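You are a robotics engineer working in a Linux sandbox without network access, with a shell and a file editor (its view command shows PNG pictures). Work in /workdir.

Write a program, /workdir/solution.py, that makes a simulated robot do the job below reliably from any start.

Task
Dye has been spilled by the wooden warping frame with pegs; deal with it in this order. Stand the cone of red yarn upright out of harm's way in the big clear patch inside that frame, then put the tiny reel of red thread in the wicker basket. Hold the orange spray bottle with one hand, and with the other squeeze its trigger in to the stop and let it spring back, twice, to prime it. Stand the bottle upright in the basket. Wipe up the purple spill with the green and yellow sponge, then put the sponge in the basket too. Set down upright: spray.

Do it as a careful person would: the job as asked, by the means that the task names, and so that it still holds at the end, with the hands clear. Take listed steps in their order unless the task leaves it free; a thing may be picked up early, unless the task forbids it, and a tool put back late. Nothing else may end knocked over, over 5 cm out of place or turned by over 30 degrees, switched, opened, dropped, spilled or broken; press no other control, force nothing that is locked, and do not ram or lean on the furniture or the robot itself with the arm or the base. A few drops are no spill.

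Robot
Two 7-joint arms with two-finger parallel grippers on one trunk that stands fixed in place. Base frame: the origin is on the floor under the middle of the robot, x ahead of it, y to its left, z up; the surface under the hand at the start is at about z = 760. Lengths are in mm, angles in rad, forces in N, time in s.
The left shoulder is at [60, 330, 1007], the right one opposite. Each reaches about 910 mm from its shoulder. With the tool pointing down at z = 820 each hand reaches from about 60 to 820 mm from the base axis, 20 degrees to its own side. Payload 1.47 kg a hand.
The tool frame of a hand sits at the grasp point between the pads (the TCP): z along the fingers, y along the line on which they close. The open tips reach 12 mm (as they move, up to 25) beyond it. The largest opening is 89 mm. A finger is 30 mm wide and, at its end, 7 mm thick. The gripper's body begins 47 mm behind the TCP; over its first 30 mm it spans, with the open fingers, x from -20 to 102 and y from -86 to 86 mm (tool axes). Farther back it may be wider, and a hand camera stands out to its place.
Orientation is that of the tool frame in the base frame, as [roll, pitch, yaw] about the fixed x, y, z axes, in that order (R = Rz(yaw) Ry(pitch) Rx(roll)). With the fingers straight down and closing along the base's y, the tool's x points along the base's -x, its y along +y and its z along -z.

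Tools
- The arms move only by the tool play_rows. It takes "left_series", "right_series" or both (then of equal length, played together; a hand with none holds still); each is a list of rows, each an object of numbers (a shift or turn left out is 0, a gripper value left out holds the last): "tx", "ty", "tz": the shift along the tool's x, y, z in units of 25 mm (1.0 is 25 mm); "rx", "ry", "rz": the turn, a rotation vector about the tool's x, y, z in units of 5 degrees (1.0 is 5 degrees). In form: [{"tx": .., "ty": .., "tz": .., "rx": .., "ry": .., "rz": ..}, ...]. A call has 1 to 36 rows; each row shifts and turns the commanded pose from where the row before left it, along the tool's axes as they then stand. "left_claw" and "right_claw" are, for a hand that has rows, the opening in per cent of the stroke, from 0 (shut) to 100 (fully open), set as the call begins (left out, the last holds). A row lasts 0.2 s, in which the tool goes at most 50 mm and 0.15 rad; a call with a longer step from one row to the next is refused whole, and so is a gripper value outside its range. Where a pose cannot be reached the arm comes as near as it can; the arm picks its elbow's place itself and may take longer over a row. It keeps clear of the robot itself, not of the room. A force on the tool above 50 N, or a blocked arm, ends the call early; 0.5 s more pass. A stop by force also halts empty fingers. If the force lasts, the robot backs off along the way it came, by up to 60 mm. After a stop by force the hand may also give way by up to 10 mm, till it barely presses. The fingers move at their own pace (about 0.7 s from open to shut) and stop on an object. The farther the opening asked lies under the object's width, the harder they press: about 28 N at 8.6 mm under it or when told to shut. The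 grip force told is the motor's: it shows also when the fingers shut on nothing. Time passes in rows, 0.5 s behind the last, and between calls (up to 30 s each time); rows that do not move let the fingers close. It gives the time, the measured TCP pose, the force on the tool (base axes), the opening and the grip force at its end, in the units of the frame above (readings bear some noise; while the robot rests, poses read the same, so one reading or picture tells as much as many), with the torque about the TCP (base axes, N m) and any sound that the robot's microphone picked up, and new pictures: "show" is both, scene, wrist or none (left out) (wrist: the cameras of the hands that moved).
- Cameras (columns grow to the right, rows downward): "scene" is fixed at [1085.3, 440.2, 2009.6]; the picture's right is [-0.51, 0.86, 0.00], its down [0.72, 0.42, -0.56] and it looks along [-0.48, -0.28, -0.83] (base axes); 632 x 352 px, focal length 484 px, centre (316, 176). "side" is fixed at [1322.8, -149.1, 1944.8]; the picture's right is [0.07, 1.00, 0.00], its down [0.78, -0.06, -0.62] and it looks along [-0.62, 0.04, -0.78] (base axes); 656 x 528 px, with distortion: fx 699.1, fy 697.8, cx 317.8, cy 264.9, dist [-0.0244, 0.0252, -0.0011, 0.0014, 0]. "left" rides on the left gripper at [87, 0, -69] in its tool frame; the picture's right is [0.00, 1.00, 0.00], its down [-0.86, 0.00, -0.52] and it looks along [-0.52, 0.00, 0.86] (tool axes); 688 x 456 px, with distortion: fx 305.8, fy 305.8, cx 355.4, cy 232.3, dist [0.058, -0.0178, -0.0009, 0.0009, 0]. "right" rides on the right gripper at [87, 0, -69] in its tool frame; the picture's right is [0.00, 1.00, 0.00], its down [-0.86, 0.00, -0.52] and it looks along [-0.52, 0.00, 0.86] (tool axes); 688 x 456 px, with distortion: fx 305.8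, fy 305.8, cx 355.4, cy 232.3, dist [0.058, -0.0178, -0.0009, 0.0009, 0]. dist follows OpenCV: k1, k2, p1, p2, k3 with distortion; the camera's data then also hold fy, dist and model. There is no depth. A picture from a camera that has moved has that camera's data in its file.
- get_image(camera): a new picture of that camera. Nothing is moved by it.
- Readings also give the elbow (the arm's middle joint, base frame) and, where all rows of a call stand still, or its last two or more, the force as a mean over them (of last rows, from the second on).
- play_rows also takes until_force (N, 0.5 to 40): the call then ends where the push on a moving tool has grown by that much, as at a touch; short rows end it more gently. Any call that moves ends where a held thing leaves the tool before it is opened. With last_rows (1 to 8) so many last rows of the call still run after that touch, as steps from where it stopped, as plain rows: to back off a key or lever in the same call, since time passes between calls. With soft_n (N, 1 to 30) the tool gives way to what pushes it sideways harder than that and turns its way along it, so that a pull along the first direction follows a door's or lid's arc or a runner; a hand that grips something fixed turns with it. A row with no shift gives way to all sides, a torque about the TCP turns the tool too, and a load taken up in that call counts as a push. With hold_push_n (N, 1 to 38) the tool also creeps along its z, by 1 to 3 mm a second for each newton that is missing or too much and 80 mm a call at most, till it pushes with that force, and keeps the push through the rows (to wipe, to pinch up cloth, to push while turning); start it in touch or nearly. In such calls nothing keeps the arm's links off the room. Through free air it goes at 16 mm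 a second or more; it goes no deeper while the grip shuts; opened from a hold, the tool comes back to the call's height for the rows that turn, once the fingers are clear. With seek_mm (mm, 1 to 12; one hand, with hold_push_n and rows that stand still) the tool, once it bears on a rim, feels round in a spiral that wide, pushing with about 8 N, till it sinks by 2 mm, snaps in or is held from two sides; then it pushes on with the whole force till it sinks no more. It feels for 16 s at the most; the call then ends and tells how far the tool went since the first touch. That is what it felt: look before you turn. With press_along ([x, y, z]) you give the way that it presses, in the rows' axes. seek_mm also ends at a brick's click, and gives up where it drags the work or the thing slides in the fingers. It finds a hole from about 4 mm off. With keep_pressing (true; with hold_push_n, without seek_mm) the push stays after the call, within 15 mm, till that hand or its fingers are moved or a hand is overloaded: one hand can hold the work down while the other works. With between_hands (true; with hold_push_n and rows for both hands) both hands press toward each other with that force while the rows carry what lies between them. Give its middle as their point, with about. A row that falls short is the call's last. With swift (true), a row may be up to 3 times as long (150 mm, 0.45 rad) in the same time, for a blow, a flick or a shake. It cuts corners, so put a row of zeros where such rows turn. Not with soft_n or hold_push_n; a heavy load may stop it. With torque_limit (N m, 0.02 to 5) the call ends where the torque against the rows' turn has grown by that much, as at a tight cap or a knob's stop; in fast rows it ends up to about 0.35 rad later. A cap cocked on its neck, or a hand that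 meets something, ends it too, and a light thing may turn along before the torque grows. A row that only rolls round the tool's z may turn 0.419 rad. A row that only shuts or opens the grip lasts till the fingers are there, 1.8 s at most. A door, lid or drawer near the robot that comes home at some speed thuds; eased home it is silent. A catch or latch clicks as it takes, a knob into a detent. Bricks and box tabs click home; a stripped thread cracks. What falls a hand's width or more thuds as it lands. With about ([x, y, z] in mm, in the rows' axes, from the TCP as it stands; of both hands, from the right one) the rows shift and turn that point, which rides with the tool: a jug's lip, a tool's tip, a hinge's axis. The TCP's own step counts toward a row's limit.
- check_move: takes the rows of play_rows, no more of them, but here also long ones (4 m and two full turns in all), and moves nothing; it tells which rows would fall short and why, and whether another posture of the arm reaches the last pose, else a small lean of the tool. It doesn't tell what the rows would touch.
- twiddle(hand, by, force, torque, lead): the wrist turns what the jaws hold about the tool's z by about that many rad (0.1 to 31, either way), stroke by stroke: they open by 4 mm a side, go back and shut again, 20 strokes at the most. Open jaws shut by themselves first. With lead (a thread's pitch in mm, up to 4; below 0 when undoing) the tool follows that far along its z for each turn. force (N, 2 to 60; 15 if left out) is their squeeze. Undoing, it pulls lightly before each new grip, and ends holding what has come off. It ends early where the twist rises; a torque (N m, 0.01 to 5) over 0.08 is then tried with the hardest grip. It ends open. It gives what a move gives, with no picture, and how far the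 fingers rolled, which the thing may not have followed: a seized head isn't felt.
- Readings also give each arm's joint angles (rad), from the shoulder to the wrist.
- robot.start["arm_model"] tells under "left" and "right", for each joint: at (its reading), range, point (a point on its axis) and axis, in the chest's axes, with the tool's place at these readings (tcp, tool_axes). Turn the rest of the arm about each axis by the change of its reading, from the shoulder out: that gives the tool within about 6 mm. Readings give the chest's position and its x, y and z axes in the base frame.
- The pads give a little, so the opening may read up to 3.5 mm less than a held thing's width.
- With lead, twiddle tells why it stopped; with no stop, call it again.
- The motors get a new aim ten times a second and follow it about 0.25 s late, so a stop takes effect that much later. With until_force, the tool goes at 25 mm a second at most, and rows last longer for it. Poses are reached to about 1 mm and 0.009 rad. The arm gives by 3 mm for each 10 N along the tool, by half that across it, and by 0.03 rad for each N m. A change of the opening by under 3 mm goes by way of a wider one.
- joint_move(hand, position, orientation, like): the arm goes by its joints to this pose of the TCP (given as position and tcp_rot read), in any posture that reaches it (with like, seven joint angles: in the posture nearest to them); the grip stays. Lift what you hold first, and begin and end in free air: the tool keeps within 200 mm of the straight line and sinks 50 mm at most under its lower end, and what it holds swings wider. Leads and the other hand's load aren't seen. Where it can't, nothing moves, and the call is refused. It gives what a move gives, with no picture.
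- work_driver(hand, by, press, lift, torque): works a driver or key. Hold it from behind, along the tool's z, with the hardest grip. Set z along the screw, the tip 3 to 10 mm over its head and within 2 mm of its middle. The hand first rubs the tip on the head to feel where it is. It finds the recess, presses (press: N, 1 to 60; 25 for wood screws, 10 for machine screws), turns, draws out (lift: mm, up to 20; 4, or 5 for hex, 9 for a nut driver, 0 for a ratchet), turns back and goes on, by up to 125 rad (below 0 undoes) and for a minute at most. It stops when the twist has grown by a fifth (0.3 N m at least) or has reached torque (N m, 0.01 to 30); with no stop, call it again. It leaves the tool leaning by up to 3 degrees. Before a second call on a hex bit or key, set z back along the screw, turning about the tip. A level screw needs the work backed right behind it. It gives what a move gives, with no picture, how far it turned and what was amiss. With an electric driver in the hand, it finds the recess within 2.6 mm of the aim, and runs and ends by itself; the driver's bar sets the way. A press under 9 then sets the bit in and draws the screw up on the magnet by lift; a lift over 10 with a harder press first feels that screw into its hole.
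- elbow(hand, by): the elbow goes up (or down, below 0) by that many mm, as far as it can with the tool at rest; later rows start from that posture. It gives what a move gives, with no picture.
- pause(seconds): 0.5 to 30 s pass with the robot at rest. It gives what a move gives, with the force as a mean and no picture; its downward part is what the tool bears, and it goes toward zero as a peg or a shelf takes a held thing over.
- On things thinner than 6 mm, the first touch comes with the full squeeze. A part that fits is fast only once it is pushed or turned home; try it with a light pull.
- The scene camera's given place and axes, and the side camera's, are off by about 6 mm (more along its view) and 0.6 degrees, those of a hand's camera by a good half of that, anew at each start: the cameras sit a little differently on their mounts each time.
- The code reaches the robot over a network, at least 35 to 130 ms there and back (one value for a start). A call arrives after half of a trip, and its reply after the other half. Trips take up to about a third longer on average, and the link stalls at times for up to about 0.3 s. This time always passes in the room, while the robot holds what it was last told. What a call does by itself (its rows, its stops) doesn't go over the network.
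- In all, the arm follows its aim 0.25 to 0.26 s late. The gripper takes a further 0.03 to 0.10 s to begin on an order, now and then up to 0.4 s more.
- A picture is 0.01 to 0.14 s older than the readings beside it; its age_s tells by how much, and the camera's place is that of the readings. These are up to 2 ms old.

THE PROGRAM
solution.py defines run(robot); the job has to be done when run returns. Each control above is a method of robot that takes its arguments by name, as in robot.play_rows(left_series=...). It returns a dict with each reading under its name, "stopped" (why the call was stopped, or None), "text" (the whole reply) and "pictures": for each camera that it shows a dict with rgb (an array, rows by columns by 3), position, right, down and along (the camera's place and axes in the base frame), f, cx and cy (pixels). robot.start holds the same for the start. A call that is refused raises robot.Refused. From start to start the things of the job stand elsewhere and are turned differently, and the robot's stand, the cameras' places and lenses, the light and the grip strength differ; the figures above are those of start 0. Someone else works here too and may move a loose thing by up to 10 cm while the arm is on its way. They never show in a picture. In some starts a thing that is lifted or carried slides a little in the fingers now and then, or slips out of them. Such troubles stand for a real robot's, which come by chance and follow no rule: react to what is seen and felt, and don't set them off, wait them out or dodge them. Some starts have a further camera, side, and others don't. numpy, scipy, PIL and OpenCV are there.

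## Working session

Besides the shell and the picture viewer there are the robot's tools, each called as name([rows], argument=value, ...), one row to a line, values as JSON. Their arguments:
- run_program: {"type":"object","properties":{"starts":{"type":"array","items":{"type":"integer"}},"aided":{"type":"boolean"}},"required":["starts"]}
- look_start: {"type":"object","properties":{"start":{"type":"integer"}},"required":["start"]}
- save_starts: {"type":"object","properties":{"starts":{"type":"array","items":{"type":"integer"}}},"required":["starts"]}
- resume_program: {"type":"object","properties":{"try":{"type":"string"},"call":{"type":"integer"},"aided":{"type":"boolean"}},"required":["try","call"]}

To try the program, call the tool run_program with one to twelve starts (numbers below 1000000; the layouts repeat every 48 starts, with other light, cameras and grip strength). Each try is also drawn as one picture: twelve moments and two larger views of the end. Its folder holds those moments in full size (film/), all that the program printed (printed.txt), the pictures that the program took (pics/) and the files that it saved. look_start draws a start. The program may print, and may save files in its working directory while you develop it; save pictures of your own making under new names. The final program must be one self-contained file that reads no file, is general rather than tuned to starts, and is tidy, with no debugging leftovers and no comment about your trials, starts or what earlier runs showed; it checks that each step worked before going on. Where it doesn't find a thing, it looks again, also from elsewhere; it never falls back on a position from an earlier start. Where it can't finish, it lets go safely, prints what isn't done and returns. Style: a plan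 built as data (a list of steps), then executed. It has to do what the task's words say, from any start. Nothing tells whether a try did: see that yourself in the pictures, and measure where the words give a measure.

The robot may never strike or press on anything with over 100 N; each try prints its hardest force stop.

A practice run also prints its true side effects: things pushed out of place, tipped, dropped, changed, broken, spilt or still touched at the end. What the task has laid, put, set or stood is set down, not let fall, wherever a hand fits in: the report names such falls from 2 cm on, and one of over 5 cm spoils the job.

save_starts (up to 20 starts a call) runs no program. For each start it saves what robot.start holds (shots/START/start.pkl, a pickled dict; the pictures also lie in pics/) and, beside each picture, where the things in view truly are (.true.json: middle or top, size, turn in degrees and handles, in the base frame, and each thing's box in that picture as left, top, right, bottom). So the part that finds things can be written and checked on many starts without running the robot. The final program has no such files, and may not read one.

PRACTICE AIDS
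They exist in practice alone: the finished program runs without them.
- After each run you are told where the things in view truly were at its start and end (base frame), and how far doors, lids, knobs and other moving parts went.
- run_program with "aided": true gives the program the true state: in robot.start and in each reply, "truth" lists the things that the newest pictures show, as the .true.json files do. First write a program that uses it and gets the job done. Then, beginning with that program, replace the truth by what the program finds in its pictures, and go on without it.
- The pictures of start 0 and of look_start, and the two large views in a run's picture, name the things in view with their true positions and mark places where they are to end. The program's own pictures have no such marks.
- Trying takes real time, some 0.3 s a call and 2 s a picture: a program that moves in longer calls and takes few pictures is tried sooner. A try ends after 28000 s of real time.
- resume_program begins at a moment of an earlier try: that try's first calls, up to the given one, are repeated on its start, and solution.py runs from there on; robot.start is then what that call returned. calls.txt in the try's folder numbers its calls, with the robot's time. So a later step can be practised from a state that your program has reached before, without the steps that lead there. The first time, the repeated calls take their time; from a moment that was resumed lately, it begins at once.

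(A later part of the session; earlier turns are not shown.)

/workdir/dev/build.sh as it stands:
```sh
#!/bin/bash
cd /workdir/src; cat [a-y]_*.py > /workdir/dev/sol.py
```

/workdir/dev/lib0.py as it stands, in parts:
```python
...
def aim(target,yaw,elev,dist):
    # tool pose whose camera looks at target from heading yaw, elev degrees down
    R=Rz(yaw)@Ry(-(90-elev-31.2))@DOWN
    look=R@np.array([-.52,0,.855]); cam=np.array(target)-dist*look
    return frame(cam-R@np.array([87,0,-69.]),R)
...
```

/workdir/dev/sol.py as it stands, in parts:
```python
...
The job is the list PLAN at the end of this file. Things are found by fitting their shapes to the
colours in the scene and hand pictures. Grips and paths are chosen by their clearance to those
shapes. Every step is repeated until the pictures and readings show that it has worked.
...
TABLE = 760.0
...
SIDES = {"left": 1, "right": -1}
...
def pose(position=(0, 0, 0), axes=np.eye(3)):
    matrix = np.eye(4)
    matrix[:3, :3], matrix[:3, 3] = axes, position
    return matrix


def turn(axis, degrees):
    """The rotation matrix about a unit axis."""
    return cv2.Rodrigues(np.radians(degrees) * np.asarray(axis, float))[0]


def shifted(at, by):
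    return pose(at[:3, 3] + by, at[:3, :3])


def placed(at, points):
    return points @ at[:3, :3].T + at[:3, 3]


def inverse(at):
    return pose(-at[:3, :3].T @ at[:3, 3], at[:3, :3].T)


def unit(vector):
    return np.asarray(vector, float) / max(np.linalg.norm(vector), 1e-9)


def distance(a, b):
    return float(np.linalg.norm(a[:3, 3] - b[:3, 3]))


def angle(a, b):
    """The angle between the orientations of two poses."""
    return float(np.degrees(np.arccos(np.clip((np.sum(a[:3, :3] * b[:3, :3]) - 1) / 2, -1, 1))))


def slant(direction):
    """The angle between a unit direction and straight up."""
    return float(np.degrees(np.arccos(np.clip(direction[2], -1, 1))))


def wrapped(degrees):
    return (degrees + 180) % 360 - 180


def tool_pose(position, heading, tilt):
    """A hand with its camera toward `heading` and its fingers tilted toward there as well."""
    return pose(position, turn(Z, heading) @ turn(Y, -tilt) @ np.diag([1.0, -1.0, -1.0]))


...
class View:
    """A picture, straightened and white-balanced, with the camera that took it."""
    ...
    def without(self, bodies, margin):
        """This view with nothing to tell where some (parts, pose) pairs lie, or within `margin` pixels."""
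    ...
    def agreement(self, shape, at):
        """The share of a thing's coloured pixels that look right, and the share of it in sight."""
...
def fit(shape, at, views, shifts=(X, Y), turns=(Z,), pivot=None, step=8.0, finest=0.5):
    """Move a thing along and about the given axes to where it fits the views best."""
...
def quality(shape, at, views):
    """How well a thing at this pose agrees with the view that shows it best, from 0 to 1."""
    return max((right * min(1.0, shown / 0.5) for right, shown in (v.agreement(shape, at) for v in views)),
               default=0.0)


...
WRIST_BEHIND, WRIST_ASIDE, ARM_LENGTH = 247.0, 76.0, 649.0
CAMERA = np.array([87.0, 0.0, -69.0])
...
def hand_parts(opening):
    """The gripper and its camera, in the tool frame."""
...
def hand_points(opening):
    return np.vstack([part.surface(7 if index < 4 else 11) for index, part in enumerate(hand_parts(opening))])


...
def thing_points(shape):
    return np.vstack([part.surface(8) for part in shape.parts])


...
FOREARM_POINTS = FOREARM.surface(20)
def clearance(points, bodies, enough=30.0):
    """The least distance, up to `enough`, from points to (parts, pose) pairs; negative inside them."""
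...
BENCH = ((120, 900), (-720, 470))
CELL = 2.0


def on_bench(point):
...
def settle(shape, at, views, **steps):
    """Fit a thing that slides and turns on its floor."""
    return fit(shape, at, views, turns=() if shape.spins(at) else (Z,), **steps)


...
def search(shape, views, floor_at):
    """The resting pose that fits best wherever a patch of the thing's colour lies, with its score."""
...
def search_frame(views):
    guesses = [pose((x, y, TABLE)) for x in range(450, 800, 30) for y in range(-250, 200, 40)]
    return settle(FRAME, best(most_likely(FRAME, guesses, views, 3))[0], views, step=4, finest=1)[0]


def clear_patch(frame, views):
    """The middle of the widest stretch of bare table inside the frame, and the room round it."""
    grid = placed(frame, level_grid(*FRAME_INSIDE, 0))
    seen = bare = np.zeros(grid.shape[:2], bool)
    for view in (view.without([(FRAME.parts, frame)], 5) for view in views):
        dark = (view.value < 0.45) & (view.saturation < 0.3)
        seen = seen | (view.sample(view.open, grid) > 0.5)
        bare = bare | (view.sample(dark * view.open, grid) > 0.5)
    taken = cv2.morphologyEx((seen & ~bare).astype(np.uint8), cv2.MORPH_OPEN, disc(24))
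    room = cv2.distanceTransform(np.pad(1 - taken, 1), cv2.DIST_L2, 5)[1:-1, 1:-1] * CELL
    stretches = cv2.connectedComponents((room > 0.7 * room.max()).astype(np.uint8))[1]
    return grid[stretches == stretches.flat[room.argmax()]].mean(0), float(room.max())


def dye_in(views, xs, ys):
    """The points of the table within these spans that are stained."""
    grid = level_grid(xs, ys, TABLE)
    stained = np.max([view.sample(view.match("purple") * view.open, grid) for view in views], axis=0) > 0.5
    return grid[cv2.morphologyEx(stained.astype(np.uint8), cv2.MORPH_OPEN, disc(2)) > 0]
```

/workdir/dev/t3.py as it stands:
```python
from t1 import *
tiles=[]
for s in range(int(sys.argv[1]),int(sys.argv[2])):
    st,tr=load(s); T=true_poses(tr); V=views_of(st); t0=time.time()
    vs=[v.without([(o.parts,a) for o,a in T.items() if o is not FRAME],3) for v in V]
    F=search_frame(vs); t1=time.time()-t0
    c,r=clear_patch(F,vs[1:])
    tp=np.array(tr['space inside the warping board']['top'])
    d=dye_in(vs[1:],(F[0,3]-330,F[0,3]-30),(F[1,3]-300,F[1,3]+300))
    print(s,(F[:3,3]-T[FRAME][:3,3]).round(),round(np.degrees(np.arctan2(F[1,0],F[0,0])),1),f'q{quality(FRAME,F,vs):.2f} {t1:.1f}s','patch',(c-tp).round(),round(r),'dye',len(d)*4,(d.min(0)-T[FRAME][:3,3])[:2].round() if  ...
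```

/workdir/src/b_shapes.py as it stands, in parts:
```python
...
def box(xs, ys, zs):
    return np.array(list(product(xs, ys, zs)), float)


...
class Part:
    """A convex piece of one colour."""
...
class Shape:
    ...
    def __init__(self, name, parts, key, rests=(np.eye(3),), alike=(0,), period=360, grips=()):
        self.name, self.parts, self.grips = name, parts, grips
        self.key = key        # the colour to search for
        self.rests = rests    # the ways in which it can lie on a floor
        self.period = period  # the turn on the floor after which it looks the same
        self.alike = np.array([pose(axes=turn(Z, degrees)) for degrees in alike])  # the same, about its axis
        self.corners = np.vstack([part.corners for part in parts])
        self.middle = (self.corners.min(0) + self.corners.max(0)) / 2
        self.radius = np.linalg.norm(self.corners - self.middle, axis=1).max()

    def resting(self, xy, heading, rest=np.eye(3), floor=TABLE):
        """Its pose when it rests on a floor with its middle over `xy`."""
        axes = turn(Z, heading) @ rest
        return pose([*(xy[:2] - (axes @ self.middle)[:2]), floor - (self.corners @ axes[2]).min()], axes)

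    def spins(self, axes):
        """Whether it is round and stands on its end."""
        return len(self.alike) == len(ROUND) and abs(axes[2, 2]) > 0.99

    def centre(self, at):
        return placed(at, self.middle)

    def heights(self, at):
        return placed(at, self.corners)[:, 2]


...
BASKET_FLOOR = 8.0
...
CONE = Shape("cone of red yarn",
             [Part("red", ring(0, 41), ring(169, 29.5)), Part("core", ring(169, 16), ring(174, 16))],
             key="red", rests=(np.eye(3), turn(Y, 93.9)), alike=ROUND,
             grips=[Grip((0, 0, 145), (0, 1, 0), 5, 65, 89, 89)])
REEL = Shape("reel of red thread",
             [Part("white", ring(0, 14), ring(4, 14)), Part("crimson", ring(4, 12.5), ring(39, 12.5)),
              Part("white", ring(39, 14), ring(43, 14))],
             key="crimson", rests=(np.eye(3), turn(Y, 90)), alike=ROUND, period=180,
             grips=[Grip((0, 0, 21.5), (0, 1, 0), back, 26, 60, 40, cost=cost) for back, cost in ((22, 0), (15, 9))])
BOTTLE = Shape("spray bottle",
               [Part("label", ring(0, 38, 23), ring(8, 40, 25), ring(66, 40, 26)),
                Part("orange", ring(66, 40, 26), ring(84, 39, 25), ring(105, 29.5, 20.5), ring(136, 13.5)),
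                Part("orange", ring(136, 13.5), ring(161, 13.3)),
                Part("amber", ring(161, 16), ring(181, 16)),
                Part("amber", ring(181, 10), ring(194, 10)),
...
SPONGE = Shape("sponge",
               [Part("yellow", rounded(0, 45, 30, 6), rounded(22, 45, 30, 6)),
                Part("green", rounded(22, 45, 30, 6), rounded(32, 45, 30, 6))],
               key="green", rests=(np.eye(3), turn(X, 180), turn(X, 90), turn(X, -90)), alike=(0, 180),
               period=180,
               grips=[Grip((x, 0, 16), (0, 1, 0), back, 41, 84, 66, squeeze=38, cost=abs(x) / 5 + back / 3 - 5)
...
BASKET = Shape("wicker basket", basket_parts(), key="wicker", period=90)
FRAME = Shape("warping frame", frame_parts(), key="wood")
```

```bash
cd /workdir/src; python3 - <<'EOF'
s=open('e_find.py').read()
a=s.index('    room = cv2.distanceTransform'); b=s.index('def dye_in')
s=s[:a]+'''    to_things = cv2.distanceTransform(1 - taken, cv2.DIST_L2, 5)
    to_rails = cv2.distanceTransform(np.pad(np.ones_like(taken), 1), cv2.DIST_L2, 5)[1:-1, 1:-1]
    room = np.minimum(to_rails * CELL, to_things * CELL - HAND_ROOM)
    stretches = cv2.connectedComponents((room > 0.9 * room.max()).astype(np.uint8))[1]
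    return grid[stretches == stretches.flat[room.argmax()]].mean(0), float(room.max())


'''+s[b:]
s=s.replace("CELL = 2.0\n","CELL = 2.0\nHAND_ROOM = 35.0  # what stands in the frame is taller than its rails, so it is given a wider berth\n")
open('e_find.py','w').write(s)
s=open('b_shapes.py').read()
s=s.replace("        self.corners = np.vstack([part.corners for part in parts])\n        self.middle = (self.corners.min(0) + self.corners.max(0)) / 2\n        self.radius",
"        self.obstacles = [part for part in parts if part.corners[:, 2].max() > BASKET_FLOOR]\n        self.corners = np.vstack([part.corners for part in parts])\n        self.middle = (self.corners.min(0) + self.corners.max(0)) / 2\n        self.radius")
s=s.replace("for back, cost in ((22, 0), (15, 9))]","for back, cost in ((26, 0), (15, 9))]")
open('b_shapes.py','w').write(s)
EOF
cat > f_arm.py <<'EOF'
# ---------------------------------------------------------------------------------------- the arms

HIGH = TABLE + 270  # at this height an empty hand passes over everything


class Trouble(Exception):
    """Something did not go as planned."""


@dataclass(frozen=True, eq=False)
class Hold:
    """A way to hold a thing."""
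    shape: Shape
    grip: Grip
    tool: np.ndarray  # the tool's pose in the thing's frame

    def way_out(self, at):
        """The direction in which the open hand leaves the thing at this pose."""
        return at[:3, :3] @ unit(self.tool[:3, 2] * (-1, -1, 0)) if self.grip.sideways else Z


@lru_cache
def holds_of(shape):
    """Each grip of a thing, at each lean about its closing line that leaves the fingers room."""
    holds = []
    for grip, lean in product(shape.grips, range(0, 360, 10)):
        y, z = np.array(grip.across, float), turn(grip.across, lean) @ -Z
        hold = Hold(shape, grip, pose(grip.point - grip.back * z, np.c_[np.cross(y, z), y, z]))
        way = hold.way_out(np.eye(4)) if grip.sideways else -z
        if min(clearance(placed(shifted(hold.tool, way * back), hand_points(grip.opening)),
                         [(shape.parts, np.eye(4))]) for back in (0, 15, 30)) > 1.5:
            holds.append(hold)
    return holds


class Arm:
    """One arm: where it is, what it holds and how it is moved."""

    def __init__(self, robot, side):
        self.robot, self.side, self.sign = robot, side, SIDES[side]
        self.shoulder = np.add(robot.start["chest position"], robot.start["arm_model"][side]["point"][0])
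        self.hold = None
        self.note(robot.start)
        self.aim = self.at

    def note(self, reading):
        axes = Rotation.from_euler("xyz", reading[f"{self.side}_tcp_rot"]).as_matrix()
        self.at = pose(reading[f"{self.side}_position"], axes)
        self.width = reading[f"{self.side}_gripper_width"]
        self.squeeze = reading[f"{self.side}_grasp_force"]
        self.elbow = np.array(reading[f"{self.side}_elbow"])

    def load_at(self):
        return self.at @ inverse(self.hold.tool)

    def hand(self):
        return hand_parts(round(self.width)), self.at

    def forearm(self):
        cube = box(*[(-60, 60)] * 3)
        return [Part("arm", cube + self.elbow, cube + placed(self.at, -WRIST_BEHIND * Z))], np.eye(4)

    def points(self, tool, opening):
        """Points on the hand and the near end of the forearm, for a pose of the tool."""
        toward = tool[:3, :3].T @ (self.shoulder + 250 * Z - tool[:3, 3])
        wrist = pose(axes=turn(Z, np.degrees(np.arctan2(toward[1], toward[0]))))
        return np.vstack([placed(tool, hand_points(opening)), placed(tool @ wrist, FOREARM_POINTS)])

    def bearing(self, tools):
        """The heading from the wrist to the shoulder."""
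        toward = self.shoulder - tools[..., :3, 3] + WRIST_BEHIND * tools[..., :3, 2]
        return np.degrees(np.arctan2(toward[..., 1], toward[..., 0]))

    def twist(self, tools):
        """How far the last joint has turned the camera from facing the shoulder; it cannot pass -30."""
        heading = np.arctan2(tools[..., 1, 0] + tools[..., 0, 1], tools[..., 0, 0] - tools[..., 1, 1])
        return (self.sign * (np.degrees(heading) - self.bearing(tools)) + 30) % 360 - 30

    def stretch(self, tools):
        """The distance from the shoulder to the wrist."""
        toward = self.shoulder - tools[..., :3, 3] + WRIST_BEHIND * tools[..., :3, 2]
        along = np.sum(toward * tools[..., :3, 2], axis=-1)
        return np.hypot(along, np.sqrt(np.maximum(np.sum(toward ** 2, axis=-1) - along ** 2, 0)) - WRIST_ASIDE)

    def effort(self, tools):
        """What it costs to bring the tool to these poses; infinite where the arm cannot."""
        stretch, twist = self.stretch(tools), self.twist(tools)
        cost = (np.interp(stretch, (200, 300, ARM_LENGTH - 80, ARM_LENGTH - 15), (20, 0, 0, 20))
                + np.interp(twist, (0, 90, 180, 260, 305), (25, 2, 0, 2, 25)))
        return np.where((stretch < ARM_LENGTH - 15) & (twist > 0) & (twist < 305), cost, np.inf)

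    def strain(self, tools):
        """The same for a hand that comes down from above, and had better point down."""
        raised = tools.copy()
        raised[..., 2, 3] = np.maximum(tools[..., 2, 3] + 170, HIGH)
        tilt = np.degrees(np.arccos(np.clip(-tools[..., 2, 2], -1, 1)))
        cost = (tilt / 11) ** 2 + 80 * np.abs(tools[..., 2, 1]) - 20 * np.minimum(tools[..., 2, 0], 0)
        return np.where(tilt < 72, cost + np.maximum(self.effort(tools), self.effort(raised)), np.inf)

    def path(self, start, waypoints, stride, swing):
        """Poses along straight lines, turning the way round that the last joint can."""
        poses = [start]
        for end in waypoints:
            start, change = poses[-1], end[:3, :3] @ poses[-1][:3, :3].T
            yaw = np.degrees(np.arctan2(change[1, 0] - change[0, 1], change[0, 0] + change[1, 1]))
            needed = self.sign * (self.twist(end) - self.twist(start)) + wrapped(self.bearing(end)
                                                                               - self.bearing(start))
            if angle(start, end) > 10:
                yaw = needed + wrapped(yaw - needed)
            tip = Rotation.from_matrix(turn(Z, -yaw) @ change).as_rotvec()
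            count = int(max(distance(start, end) / stride, np.hypot(yaw, np.degrees(np.linalg.norm(tip))) / swing)) + 1
            poses += [pose(start[:3, 3] + share * (end - start)[:3, 3],
                           turn(Z, share * yaw) @ cv2.Rodrigues(share * tip)[0] @ start[:3, :3])
                      for share in np.arange(1, count + 1) / count]
        return poses

    @staticmethod
    def rows(poses):
        steps = [inverse(a) @ b for a, b in zip(poses, poses[1:])]
        values = [[*step[:3, 3] / 25, *Rotation.from_matrix(step[:3, :3]).as_rotvec(degrees=True) / 5]
                  for step in steps]
        return [dict(zip(("tx", "ty", "tz", "rx", "ry", "rz"), map(float, row))) for row in values]

    def reaches(self, waypoints):
        rows = self.rows(self.path(self.aim, waypoints, 200, 45))[:36]
        try:
            return "every row is in reach" in self.robot.check_move(**{f"{self.side}_series": rows})["text"]
        except self.robot.Refused:
            return False

    def play(self, rows, **options):
        """Play rows; tell why they were stopped, if they were."""
        reply = self.robot.play_rows(**{f"{self.side}_series": rows}, **options)
        self.note(reply)
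        if reply["stopped"] or "hold_push_n" in options:
            self.aim = self.at
        if self.hold and (self.width < self.hold.grip.width - 12 or self.squeeze < 3):
            name, self.hold = self.hold.shape.name, None
            raise Trouble(f"the {name} is not in the hand")
        return reply["stopped"]

    def move(self, *waypoints, stride=None, **options):
        """Go through the waypoints. Tell whether a touch that was asked for ended the move."""
        stride = stride or (25 if self.hold else 40)
        poses = self.path(self.aim, waypoints, stride, 5.5 if self.hold else 8)
        for first in range(0, len(poses) - 1, 36):
            leg = poses[first:first + 37]
            self.aim = leg[-1]
            stopped = self.play(self.rows(leg), **options)
            if stopped and "as was asked" in stopped:
                return True
            if stopped:
                raise Trouble(f"the {self.side} arm {stopped}")
        missed = distance(self.at, waypoints[-1]), angle(self.at, waypoints[-1])
        if missed[0] > 2.5 or missed[1] > 1:
            self.aim = self.at
        if missed[0] > 15 or missed[1] > 5:
            raise Trouble(f"the {self.side} arm fell short")
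        return False

    def feel(self, target, force=6.0, stride=5):
        """Go slowly to a pose where nothing should be in the way."""
        if self.move(target, stride=stride, until_force=force):
            raise Trouble(f"the {self.side} hand touched something")

    def fingers(self, opening):
        self.play([{"tx": 0.0}] * 2, **{f"{self.side}_claw": min(100.0, opening / 0.89)})

    def let_go(self, opening):
        self.hold = None
        self.fingers(opening)


EOF
cat > g_room.py <<'EOF'
# ---------------------------------------------------------------------------------------- the room

LOOSE = (CONE, BOTTLE, BASKET, SPONGE, REEL)
LOOKOUTS = ((400, -150), (400, 150), (400, -450), (600, -250), (600, 200), (280, 0))


class Room:
    """Where the things are, and the ways of the hands between them."""

    def __init__(self, robot):
        self.robot = robot
        self.arms = [Arm(robot, side) for side in SIDES]
        self.at = {}       # the pose in which each thing was seen last
        self.seen = set()  # the things that the latest look showed
        self.patch = None
        self.dye = np.empty((0, 3))

    def other(self, arm):
        return self.arms[arm is self.arms[0]]

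    def nearest(self, point):
        return min(self.arms, key=lambda arm: np.linalg.norm(arm.shoulder - point))

    def holder(self, shape):
        return next((arm for arm in self.arms if arm.hold and arm.hold.shape is shape), None)

    def bodies(self, but=None):
        return [(shape.obstacles, at) for shape, at in self.at.items()
                if shape is not but and not self.holder(shape)]

    def in_basket(self, point, margin=0):
        return BASKET in self.at and np.abs(placed(inverse(self.at[BASKET]), point)[:2]).max() < 75 - margin

    def floor_at(self, point):
        return TABLE + BASKET_FLOOR * self.in_basket(point)

    # Looking

    def view(self, camera, picture=None):
        """A picture with the robot's hands and arms left out."""
        picture = picture or self.robot.get_image(camera=camera)["pictures"][camera]
        view = View(picture, near=camera != "scene")
        return view.without([arm.hand() for arm in self.arms]
                            + [arm.forearm() for arm in self.arms if arm.side != camera], 9 if view.near else 4)

    def look(self, *cameras, pictures=None):
        """Take pictures and bring the poses up to date. Give the views, with the loose things left out."""
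        views = [self.view(camera, (pictures or {}).get(camera)) for camera in cameras]
        for arm in self.arms:
            if arm.hold:
                self.check_hold(arm, [view for view, camera in zip(views, cameras) if camera == arm.side])
                views = [view.without([(arm.hold.shape.parts, arm.load_at())], 12) for view in views]
        self.seen = set()
        for shape in LOOSE:
            if not self.holder(shape):
                self.locate(shape, views)
        return [view.without([(shape.parts, self.at[shape]) for shape in self.seen], 3) for view in views]

    def check_hold(self, arm, views):
        """Follow a thing that has slid or swung in the fingers."""
        shape, at = arm.hold.shape, arm.load_at()
        if views and shape is not SPONGE:
            x, y, z = arm.at[:3, :3].T
            now, _ = fit(shape, at, views, shifts=(x, z), turns=(y,), pivot=arm.at[:3, 3], step=4)
            if quality(shape, now, views) > 0.6 and (distance(now, at) > 6 or angle(now, at) > 3):
                arm.hold = Hold(shape, arm.hold.grip, inverse(now) @ arm.at)

    def locate(self, shape, views):
        """Follow a thing from where it was; if it is not there, search the views for it."""
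        others = [other for other in self.at if other not in (shape, BASKET, FRAME) and not self.holder(other)]
        known = self.at.get(shape)
        at, score = None, 0.0
        if known is not None:
            def farness(thing, view):
                return np.linalg.norm((thing.centre(self.at[thing]) - view.origin)[:2])

            views = [view.without([(other.parts, self.at[other]) for other in others
                                   if farness(other, view) < farness(shape, view) + 40], 2) for view in views]
            showing = [view for view in views if view.agreement(shape, known)[1] > 0.3]
            if not showing and len(views) == 1:
                return
            at, score = settle(shape, known, views, step=4)
            moved = np.linalg.norm(shape.centre(at) - shape.centre(known))
            if moved < 10 and quality(shape, at, views) > (0.6 if shape is REEL else 0.8):
                nearest = min(np.linalg.norm(view.origin - known[:3, 3]) for view in showing or views)
                self.at[shape] = at if nearest < 520 else known
                self.seen.add(shape)
                return
        else:
            views = [view.without([(other.parts, self.at[other]) for other in others], 2) for view in views]
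        floor_at = (lambda point: TABLE) if shape is BASKET else self.floor_at
        found, found_score = search(shape, views, floor_at)
        if found_score > max(1.04 * score, 0):
            at, score = found, found_score
        if score > 0 and quality(shape, at, views) > (0.35 if shape is REEL else 0.55):
            self.at[shape] = at
            self.seen.add(shape)

    def survey(self):
        """Draw the empty hands back and look with every camera."""
        for arm in self.arms:
            self.park(arm)
        return self.look("scene", *SIDES)

    def look_at(self, point, arm=None, height=400):
        """Look down on a point of the table with a hand's camera."""
        arm = arm or self.nearest(point)
        self.park(self.other(arm))
        outward = np.degrees(np.arctan2(*(point - arm.shoulder)[1::-1]))
        for tilt in (15, 30, 45, 60):
            tool = tool_pose((0, 0, 0), outward, tilt)
            ray = tool[:3, :3] @ turn(Y, -20) @ Z
            tool[:3, 3] = point + ray * height / ray[2] - tool[:3, :3] @ CAMERA
            if arm.effort(tool) < 10:
                break
        self.travel(arm, tool)
        return self.look(arm.side)

    def find(self, shape):
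        """Make sure that a thing's pose is fresh, looking from more and more places."""
        if shape not in self.seen and not self.holder(shape):
            self.survey()
        last = [shape.centre(self.at[shape])[:2]] if shape in self.at else []
        for x, y in [*last, *LOOKOUTS]:
            if shape in self.seen or self.holder(shape):
                return
            self.look_at(np.array([x, y, TABLE]))
        if shape not in self.seen:
            self.at.pop(shape, None)
            raise Trouble(f"the {shape.name} is not to be seen")

    # Moving

    def route(self, arm, start, end, hold):
        """Waypoints up, across and down; the way across is just high enough to pass everything."""
        bodies = self.bodies(but=hold and hold.shape) + [self.other(arm).hand()]
        load = placed(inverse(hold.tool), thing_points(hold.shape)) if hold else np.empty((0, 3))
        near = distance(start, end) < 60 and angle(start, end) < 20
        lowest = max(start[2, 3], end[2, 3], 0 if hold or near else HIGH)
        for height in np.arange(lowest, lowest + 300, 15):
            first, last = (shifted(at, Z * (height - at[2, 3])) for at in (start, end))
            clouds = (np.vstack([arm.points(tool, round(arm.width)), placed(tool, load)])
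                      for tool in arm.path(first, [last], 30, 15))
            if all(cloud[:, 2].min() > TABLE + 15 and clearance(cloud, bodies, 22) >= 22 for cloud in clouds):
                return [first, last, end]
        raise Trouble(f"the {arm.side} hand has no free way")

    def travel(self, arm, end):
        arm.move(*self.route(arm, arm.aim, end, arm.hold))

    def park(self, arm):
        """Take an empty hand out to its side, from where its camera overlooks the table."""
        rest = tool_pose((350, arm.sign * 510, 1100), arm.sign * 90, 0)
        if not arm.hold and distance(arm.aim, rest) > 20:
            self.travel(arm, rest)


EOF
cat > h_carry.py <<'EOF'
# --------------------------------------------------------------------------- taking and setting down

RISES = (0, 25, 50, 80, 120, 170)
RELAY_COST = 90.0


def goals_for(shape, entries):
    """Poses and their costs as arrays, with all the poses that look alike."""
    poses = np.array([at for at, _ in entries])[:, None] @ shape.alike
    return poses.reshape(-1, 4, 4), np.repeat([float(cost) for _, cost in entries], len(shape.alike))


def crowding(arm, hold, at, bodies, laden, bound=np.inf):
    """What it costs that the hand, and if `laden` the thing too, comes near others over this pose."""
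    tool, way, grip = at @ hold.tool, hold.way_out(at), hold.grip
    if placed(tool, hand_points(round(grip.width)))[:, 2].min() < hold.shape.heights(at).min() + 3:
        return np.inf
    hand, load = arm.points(tool, grip.loose if laden else grip.opening), placed(at, thing_points(hold.shape))
    gap, cost = 25.0, 0.0
    for rise in RISES:
        gap = clearance(hand + rise * way, bodies, gap)
        if laden:
            gap = clearance(load + rise * Z, bodies, gap - 4) + 4
        cost = (25 - gap) ** 2 / 8
        if gap < 2.5 or cost >= bound:
            return np.inf
    return cost


def ranked(room, arm, hold, goals, laden=True, count=1, bound=np.inf):
    """The cheapest few goals for a hold, as (cost, pose)."""
    poses, costs = goals
    costs = costs + arm.strain(poses @ hold.tool)
    bodies = room.bodies(but=hold.shape)
    found = []
    for index in np.argsort(costs):
        if costs[index] >= bound:
            break
        cost = costs[index] + crowding(arm, hold, poses[index], bodies, laden, bound - costs[index])
        if cost < bound:
            found = sorted([*found, (cost, poses[index])], key=lambda entry: entry[0])[:count]
            bound = found[-1][0] if len(found) == count else bound
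    return found


def placing(room, goals):
    """The need to set a thing down at one of the goals: a function that gives its cost for a hold."""
    def cost(arm, hold, bound=np.inf):
        return next((cost for cost, _ in ranked(room, arm, hold, goals, bound=bound)), np.inf)
    return cost


def ways_to_take(room, shape, need):
    """The cheapest few ways to take a thing for a need, as (cost, arm, hold, its pose)."""
    here = goals_for(shape, [(room.at[shape], 0)])
    picks = [(cost + hold.grip.cost, arm, hold, at) for arm in room.arms for hold in holds_of(shape)
             for cost, at in ranked(room, arm, hold, here, laden=False)]
    ways = []
    for cost, arm, hold, at in sorted(picks, key=lambda pick: pick[0]):
        bound = min([way[0] + 10 for way in ways], default=np.inf)
        if cost < bound and (later := need(arm, hold, bound - cost)) < np.inf:
            ways.append((cost + later, arm, hold, at))
    return sorted(ways, key=lambda way: way[0])[:6]


def take(room, arm, hold, at):
    """Come down on a thing, following it in the pictures, and close on it. Fail if it has been moved."""
    shape, tool, way = hold.shape, at @ hold.tool, hold.way_out(at)
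    room.park(room.other(arm))
    arm.fingers(hold.grip.opening)
    room.travel(arm, shifted(tool, way * max(HIGH - tool[2, 3], 70) if way[2] > 0.7 else way * 70))
    for back in (45, 0, 0):
        room.look(arm.side)
        if shape not in room.seen:
            return back_off(arm, way)
        now = min(room.at[shape] @ shape.alike @ hold.tool, key=lambda other: angle(other, tool))
        if distance(now, tool) > (25 if back else 10) or angle(now, tool) > 15:
            return back_off(arm, way)
        tool = now
        if back:
            arm.move(shifted(tool, way * ((arm.aim - tool)[:3, 3] @ way)))
        if distance(arm.at, shifted(tool, way * back)) > 2.5:
            arm.feel(shifted(tool, way * back))
    arm.fingers(hold.grip.squeeze)
    if abs(arm.width - hold.grip.width) > 8 or arm.squeeze < 3:
        arm.let_go(hold.grip.opening)
        return back_off(arm, way)
    arm.hold = hold
    arm.move(shifted(arm.aim, 25 * Z), stride=6)


def back_off(arm, way):
    arm.move(shifted(arm.aim, way * (max(HIGH - arm.aim[2, 3], 0) if way[2] > 0.7 else 60)), stride=15)


def above(room, arm, at):
    """The lowest pose of the tool over a goal in which the hand and its load are well clear."""
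    hold, bodies = arm.hold, room.bodies()
    cloud = np.vstack([arm.points(at @ hold.tool, round(arm.width)), placed(at, thing_points(hold.shape))])
    rise = max([30] + [rise + 15 for rise in range(0, 250, 15) if clearance(cloud + rise * Z, bodies, 22) < 22])
    return shifted(at @ hold.tool, rise * Z)


def set_down(room, arm, goals):
    """Carry what an arm holds to the best of the goals, lower it till it touches, and leave it there."""
    shape = arm.hold.shape
    room.park(room.other(arm))
    for look in range(4):
        options = ranked(room, arm, arm.hold, goals(room, shape), count=4)
        at = next((at for _, at in options if arm.reaches(
            [*room.route(arm, arm.aim, above(room, arm, at), arm.hold), at @ arm.hold.tool])), None)
        if at is None:
            raise Trouble(f"there is no room to set the {shape.name} down")
        over = above(room, arm, at)
        there = look and distance(arm.aim, over) < 30 and angle(arm.aim, over) < 20
        room.travel(arm, over)
        if there:
            break
        room.look(arm.side)
    tool, floor = at @ arm.hold.tool, room.floor_at(shape.centre(at))
    beyond = 14 * (shape.heights(at).min() < floor + 1)
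    if not arm.move(shifted(tool, 15 * Z), stride=5, until_force=4.0):
        arm.move(shifted(tool, -beyond * Z), stride=2, until_force=3.0)
    if arm.at[2, 3] > tool[2, 3] + 18:
        arm.move(over, stride=10)
        raise Trouble(f"the {shape.name} met something on its way down")
    hold = arm.hold
    room.at[shape] = at
    arm.let_go(hold.grip.loose)
    back_off(arm, hold.way_out(at))
    room.look(arm.side)


def on_table(room, shape):
    """Goals on free table in front of the frame, where both hands can reach."""
    entries = []
    for x, y in product(range(-280, -100, 30), range(-240, 241, 40)):
        spot = placed(room.at[FRAME], np.array([x, y, 0]))
        if not (np.linalg.norm(room.dye - spot, axis=1) < 55).any():
            cost = np.hypot(spot[0] - 380, spot[1]) / 6 + 30 * any(
                clearance(spot + [[0, 0, 30]], [body], 110) < 110 for body in room.bodies(but=shape))
            entries += [(shape.resting(spot, heading, rest), cost + 20 * index)
                        for index, rest in enumerate(shape.rests[:2 if shape is SPONGE else 1])
                        for heading in ([0] if shape.spins(rest) else range(0, shape.period, 30))]
    return goals_for(shape, entries)


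def fetch(room, shape, need):
    """Get a thing into a hand in a way that meets a need, by way of the table if it must; give the arm."""
    for _ in range(8):
        arm = room.holder(shape)
        if arm and need(arm, arm.hold) < np.inf:
            return arm
        if arm:
            set_down(room, arm, on_table)
        room.find(shape)
        for arm in room.arms:
            if arm is not room.nearest(room.at[shape][:3, 3]):
                room.park(arm)
        take_for(room, shape, need) or take_for(room, shape, placing(room, on_table(room, shape)))
    raise Trouble(f"the {shape.name} could not be taken")


def take_for(room, shape, need):
    """Try the best way to take a thing for a need; tell whether there was one."""
    for _, arm, hold, at in ways_to_take(room, shape, need):
        room.park(room.other(arm))
        tool = at @ hold.tool
        if arm.reaches([*room.route(arm, arm.aim, shifted(tool, 70 * hold.way_out(at)), None), tool]):
            take(room, arm, hold, at)
            return True
    return False


EOF
cat > i_steps.py <<'EOF'
# ------------------------------------------------------------------------------------- the places

# The basket just takes all three things. Along the diagonal from the bottle's corner:
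BOTTLE_OUT, SPONGE_OUT, REEL_ASIDE = 51.0, -23.0, 56.0


def in_patch(room, shape):
    """Goals in the clear patch of the frame."""
    return goals_for(shape, [(shifted(pose(room.patch), -X * nearer), nearer * 2) for nearer in (0, 10, 20)])


def diagonals(room):
    """Frames on the basket's floor with x toward each corner, and what the sponge would cost there."""
    arm = room.nearest(room.at[BASKET][:3, 3])
    hold = max(holds_of(SPONGE), key=lambda hold: hold.grip.back - hold.grip.point[0] - 99 * hold.tool[2, 2]
               + 2 * hold.grip.point[0])
    for corner in range(45, 360, 90):
        frame = room.at[BASKET] @ pose(BASKET_FLOOR * Z, turn(Z, corner))
        bottle = frame @ pose(BOTTLE_OUT * X, turn(Z, 90))
        sponge = frame @ pose(SPONGE_OUT * X, turn(Z, 180))
        bodies = room.bodies(but=BOTTLE) + [(BOTTLE.parts, bottle)]
        yield frame, min(150.0, arm.strain(sponge @ hold.tool) + crowding(arm, hold, sponge, bodies, True))


def in_basket(room, shape):
    """Goals in the basket that leave room for what is still to come."""
    entries = []
    for frame, later in diagonals(room):
        if shape is REEL:
            entries += [(frame @ REEL.resting(np.array([along, side * (REEL_ASIDE - short)]), heading, rest, 0),
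                         later + 3 * short + along / 2 + 30 * (rest is not REEL.rests[0]))
                        for side, short, along, rest in product((1, -1), (0, 6, 12, 24), (0, 10), REEL.rests)
                        for heading in ([0] if REEL.spins(rest) else (0, 45, 90, 135))]
        elif shape is BOTTLE:
            entries += [(frame @ pose((BOTTLE_OUT - short, aside, 0), turn(Z, heading)), later + 6 * short)
                        for short, aside, heading in product((0, 3, 8, 16), (0, -5, 5), (90, -90))]
        else:
            entries += [(frame @ SPONGE.resting(np.array([SPONGE_OUT + along, aside]), heading, rest, lift),
                         lift * (1 if lift < 20 else 4))
                        for along, aside, heading, lift, rest in product(
                            (0, -3, 3, -7, 7), (0, -4, 4), (0, -10, 10), (0, 7, 14, 35), SPONGE.rests[:2])]
    return goals_for(shape, entries)


def upright(room, shape):
    return slant(room.at[shape][:3, 2]) < 8


def stands_in_patch(room, shape):
    return upright(room, shape) and np.linalg.norm((room.at[shape][:3, 3] - room.patch)[:2]) < 45


def lies_in_basket(room, shape):
    return room.in_basket(shape.centre(room.at[shape]), margin=8)


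def stands_in_basket(room, shape):
    return upright(room, shape) and lies_in_basket(room, shape)


# -------------------------------------------------------------------------------------- the steps

STROKES = 2
TRIGGER_IN = 52.0    # the opening over neck and trigger with the trigger at its stop
TRIGGER_FREE = 78.0
WIPE_PUSH = 6.0


def get_bearings(room):
    """Find the things, the frame with its clear patch, and the spill."""
    views = room.look("scene", *SIDES, pictures=room.robot.start["pictures"])
    room.at[FRAME] = search_frame(views)
    inside = [view for y in (-110, 110) for view in room.look_at(placed(room.at[FRAME], np.array([60, y, 0])))]
    room.at[FRAME] = settle(FRAME, room.at[FRAME], views + inside, step=4, finest=1)[0]
    room.patch, free = clear_patch(room.at[FRAME], inside)
    if quality(FRAME, room.at[FRAME], views + inside) < 0.35 or free < 55:
        raise Trouble("the frame and its clear patch are not to be seen")
    room.dye = spill_in(room, views[1:] + inside)
    room.survey()


def spill_in(room, views):
    x, y = room.at[FRAME][:2, 3]
    return dye_in(views, (x - 330, x - 30), (y - 330, y + 330))


def put(room, shape, goals, is_there):
    room.find(BASKET)
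    if not room.holder(shape):
        room.find(shape)
    if room.holder(shape) or not is_there(room, shape):
        set_down(room, fetch(room, shape, placing(room, goals(room, shape))), goals)
        room.find(shape)
        if not is_there(room, shape):
            raise Trouble(f"the {shape.name} is not where it was put")


def at_trigger(at, arm, ahead=10.5):
    """The level pose, camera beneath, in which an arm's fingers lie round the bottle's neck and trigger."""
    side = np.sign(at[:3, 1] @ (arm.shoulder - at[:3, 3]))
    return at @ tool_pose((ahead, 0, 157), 90 * side, -90)


def priming_places(room, arm, hold):
    """Poses just over the table in which one arm holds the bottle for the other, as (cost, pose)."""
    other, bodies = room.other(arm), room.bodies(but=BOTTLE)
    places = []
    for x, y, lift, heading in product((360, 400, 440), (0, 50, 100), (25, 60), (0, 180)):
        at = pose((x, other.sign * y, TABLE + lift), turn(Z, heading))
        tool = at_trigger(at, other)
        gap = min(clearance(other.points(tool @ pose(-back * Z), 89), bodies) for back in (0, 80))
        cost = (arm.strain(at @ hold.tool) + other.effort(tool) + crowding(arm, hold, at, bodies, True)
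                + 5 * (30 - gap) + np.hypot(x - 400, y - 80) / 10 + lift / 3)
        if gap > 12 and cost < np.inf:
            places.append((cost, at))
    return sorted(places, key=lambda place: place[0])


def prime(room, shape):
    room.find(BASKET)
    into_basket = placing(room, in_basket(room, shape))

    def need(arm, hold, bound=np.inf):
        if hold.grip.sideways or arm is not room.nearest(room.at[BASKET][:3, 3]):
            return np.inf
        return next((cost + into_basket(arm, hold, bound) for cost, _ in priming_places(room, arm, hold)), np.inf)

    arm = fetch(room, shape, need)
    other = room.other(arm)
    room.park(other)
    room.travel(arm, priming_places(room, arm, arm.hold)[0][1] @ arm.hold.tool)
    other.fingers(89)
    ready = at_trigger(arm.load_at(), other, 14) @ pose(-90 * Z)
    other.move(shifted(ready, Z * (other.aim[2, 3] - ready[2, 3])), ready)
    try:
        while room.strokes < STROKES:
            views = [room.view(other.side)]
            at = fit(shape, arm.load_at(), views, shifts=(X, Z), turns=(), step=4)[0]
            if quality(shape, at, views) < 0.5:
                raise Trouble("the bottle is not where the hand should hold it")
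            if distance(other.aim, at_trigger(at, other)) > 20:
                other.move(at_trigger(at, other, 14) @ pose(-60 * Z), stride=15)
                other.feel(at_trigger(at, other, 14))
            other.move(at_trigger(at, other), stride=3)
            other.fingers(0)
            pressed = other.width
            other.fingers(TRIGGER_FREE)
            room.robot.pause(seconds=1.0)
            if abs(pressed - TRIGGER_IN) > 4:
                raise Trouble("the trigger did not go to its stop")
            room.strokes += 1
    finally:
        other.fingers(89)
        other.move(ready, stride=12)
        other.move(shifted(ready, 200 * Z))
        room.park(other)


def lanes(dye, heading, rest):
    """The sponge's poses at the ends of overlapping lanes that run across its length over the dye."""
    axes = turn(Z, heading)
    low, high = (dye @ axes).min(0), (dye @ axes).max(0)
    spread = max(high[0] - low[0] - 45, 10)
    middles = (low[0] + high[0]) / 2 + np.linspace(-spread, spread, int(spread / 32) + 2) / 2
    return np.array([SPONGE.resting(axes @ (x, y, 0), heading, rest) for index, x in enumerate(middles)
                     for y in (low[1] - 18, high[1] + 18)[::(-1) ** index]])


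def best_lanes(room, arm, hold):
    """The cheapest lanes over the dye for a hold, as (cost, the tool's poses)."""
    rest, bodies = SPONGE.rests[hold.tool[2, 2] > 0], room.bodies(but=SPONGE)
    options = []
    for heading in range(0, 360, 30):
        ends = lanes(room.dye, heading, rest)
        cost = arm.strain(ends @ hold.tool).max() + len(ends)
        if cost < np.inf:
            cost += max(crowding(arm, hold, at, bodies, True) for at in ends)
        options.append((cost, ends @ hold.tool))
    return min(options, key=lambda option: option[0])


def look_for_dye(room, middle, arm=None):
    views = room.look_at(middle, arm, height=290 if arm else 400)
    room.dye = spill_in(room, views + room.look(room.other(arm or room.nearest(middle)).side))


def wipe(room, shape):
    if not room.holder(shape):
        look_for_dye(room, room.dye.mean(0) if len(room.dye) else placed(room.at[FRAME], -170 * X))
    if not len(room.dye):
        raise Trouble("the spill is not to be seen")
    room.find(BASKET)
    into_basket = placing(room, in_basket(room, shape))
    middle = room.dye.mean(0)

    def need(arm, hold, bound=np.inf):
        cost = best_lanes(room, arm, hold)[0]
        return cost + min(into_basket(arm, hold, RELAY_COST), RELAY_COST) if cost < bound else np.inf

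    for _ in range(4):
        arm = fetch(room, shape, need)
        room.park(room.other(arm))
        first, *ends = best_lanes(room, arm, arm.hold)[1]
        room.travel(arm, shifted(first, 30 * Z))
        if not arm.move(shifted(first, -20 * Z), stride=3, until_force=3.0):
            raise Trouble("the sponge did not touch the table")
        ends = [shifted(end, Z * (arm.aim[2, 3] - end[2, 3])) for end in [*ends, *ends[-2::-1], first]]
        for end in ends:
            arm.move(shifted(end, Z * (arm.aim[2, 3] - end[2, 3])), stride=10, hold_push_n=WIPE_PUSH,
                     press_along=[float(value) for value in -arm.aim[2, :3]])
        arm.move(shifted(arm.aim, 40 * Z), stride=10)
        look_for_dye(room, middle, arm)
        if len(room.dye) * CELL ** 2 < 20:
            return
    raise Trouble("dye is left on the table")


EOF
cat > j_plan.py <<'EOF'
# --------------------------------------------------------------------------------------- the plan

ATTEMPTS = 5

PLAN = [
    ("find the things, the frame and the spill", get_bearings),
    ("stand the cone of red yarn in the frame's clear patch", put, CONE, in_patch, stands_in_patch),
    ("put the reel of red thread in the basket", put, REEL, in_basket, lies_in_basket),
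    ("prime the spray bottle", prime, BOTTLE),
    ("stand the spray bottle in the basket", put, BOTTLE, in_basket, stands_in_basket),
    ("wipe up the spill", wipe, SPONGE),
    ("put the sponge in the basket", put, SPONGE, in_basket, lies_in_basket),
]


def recover(room):
    """Free the empty hands and look at everything anew."""
    for arm in room.arms:
        if not arm.hold:
            arm.fingers(max(arm.width, 55))
            back_off(arm, Z)
    room.survey()


def carry_out(room, text, action, *details):
    for attempt in range(ATTEMPTS):
        try:
            if attempt:
                recover(room)
            action(room, *details)
            return True
        except (Trouble, room.robot.Refused) as trouble:
            print(f"{text}: {trouble}")
    return False


def run(robot):
    room = Room(robot)
    room.strokes = 0
    for index, step in enumerate(PLAN):
        if not carry_out(room, *step):
            print("Not done:", "; ".join(text for text, *_ in PLAN[index:]))
            break
    else:
        print("The job is done.")
    for arm in room.arms:
        room.park(arm)
EOF
cd ../dev; ./build.sh; python3 t3.py 0 14 | awk -F'patch' '{split($2,a,"dye"); printf "%s; ", a[1]}'; python3 -c "
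from sol import *
import time
for s in (CONE,REEL,BOTTLE,SPONGE):
    t=time.time(); H=holds_of(s); print(s.name,len(H),time.time()-t,len(thing_points(s)))
    if s is BOTTLE: print([(h.grip.sideways,round(slant(-h.tool[:3,2]))) for h in H])
print(len(hand_points(89)),len(FOREARM_POINTS))
"
```

```text
 [ -0. -28.   0.] 100 ;  [ -5. -52.   0.] 101 ;  [  2. -19.   0.] 106 ;  [ 12. -31.   0.] 107 ;  [  1. -30.   0.] 103 ;  [  0. -15.   0.] 103 ;  [ -2. -35.   0.] 102 ;  [ -9. -38.   0.] 100 ;  [  1. -43.   0.] 102 ;  [  0. -22.   0.] 104 ;  [ -8. -25.   0.] 102 ;  [ -0. -28.   0.] 104 ;  [ -4. -29.   0.] 104 ;  [ -3. -30.   0.] 104 ; cone of red yarn 22 0.06320786476135254 908
reel of red thread 72 0.10430645942687988 116
spray bottle 66 0.3085606098175049 1104
[(False, 0), (False, 10), (False, 20), (False, 30), (False, 40), (False, 50), (False, 60), (False, 110), (False, 100), (False, 90), (False, 80), (False, 70), (False, 60), (False, 50), (False, 40), (False, 30), (False, 20), (False, 10), (False, 0), (False, 10), (False, 20), (False, 30), (False, 40), (False, 50), (False, 60), (False, 70), (False, 80), (False, 90), (False, 100), (False, 110), (False, 120), (False, 130), (False, 60), (False, 50), (False, 40), (False, 30), (False, 20), (False, 10), (True, 60), (True, 70), (True, 80), (True, 90), (True, 100), (True, 110), (True, 120), (True, 130), (True, 110), (True, 100), (True, 90), (True, 80), (True, 70), (True, 60), (True, 60), (True, 70), (True, 80), (True, 90), (True, 100), (True, 110), (True, 120), (True, 130), (True, 110), (True, 100), (True, 90), (True, 80), (True, 70), (True, 60)]
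sponge 208 0.19357633590698242 532
1450 272
```

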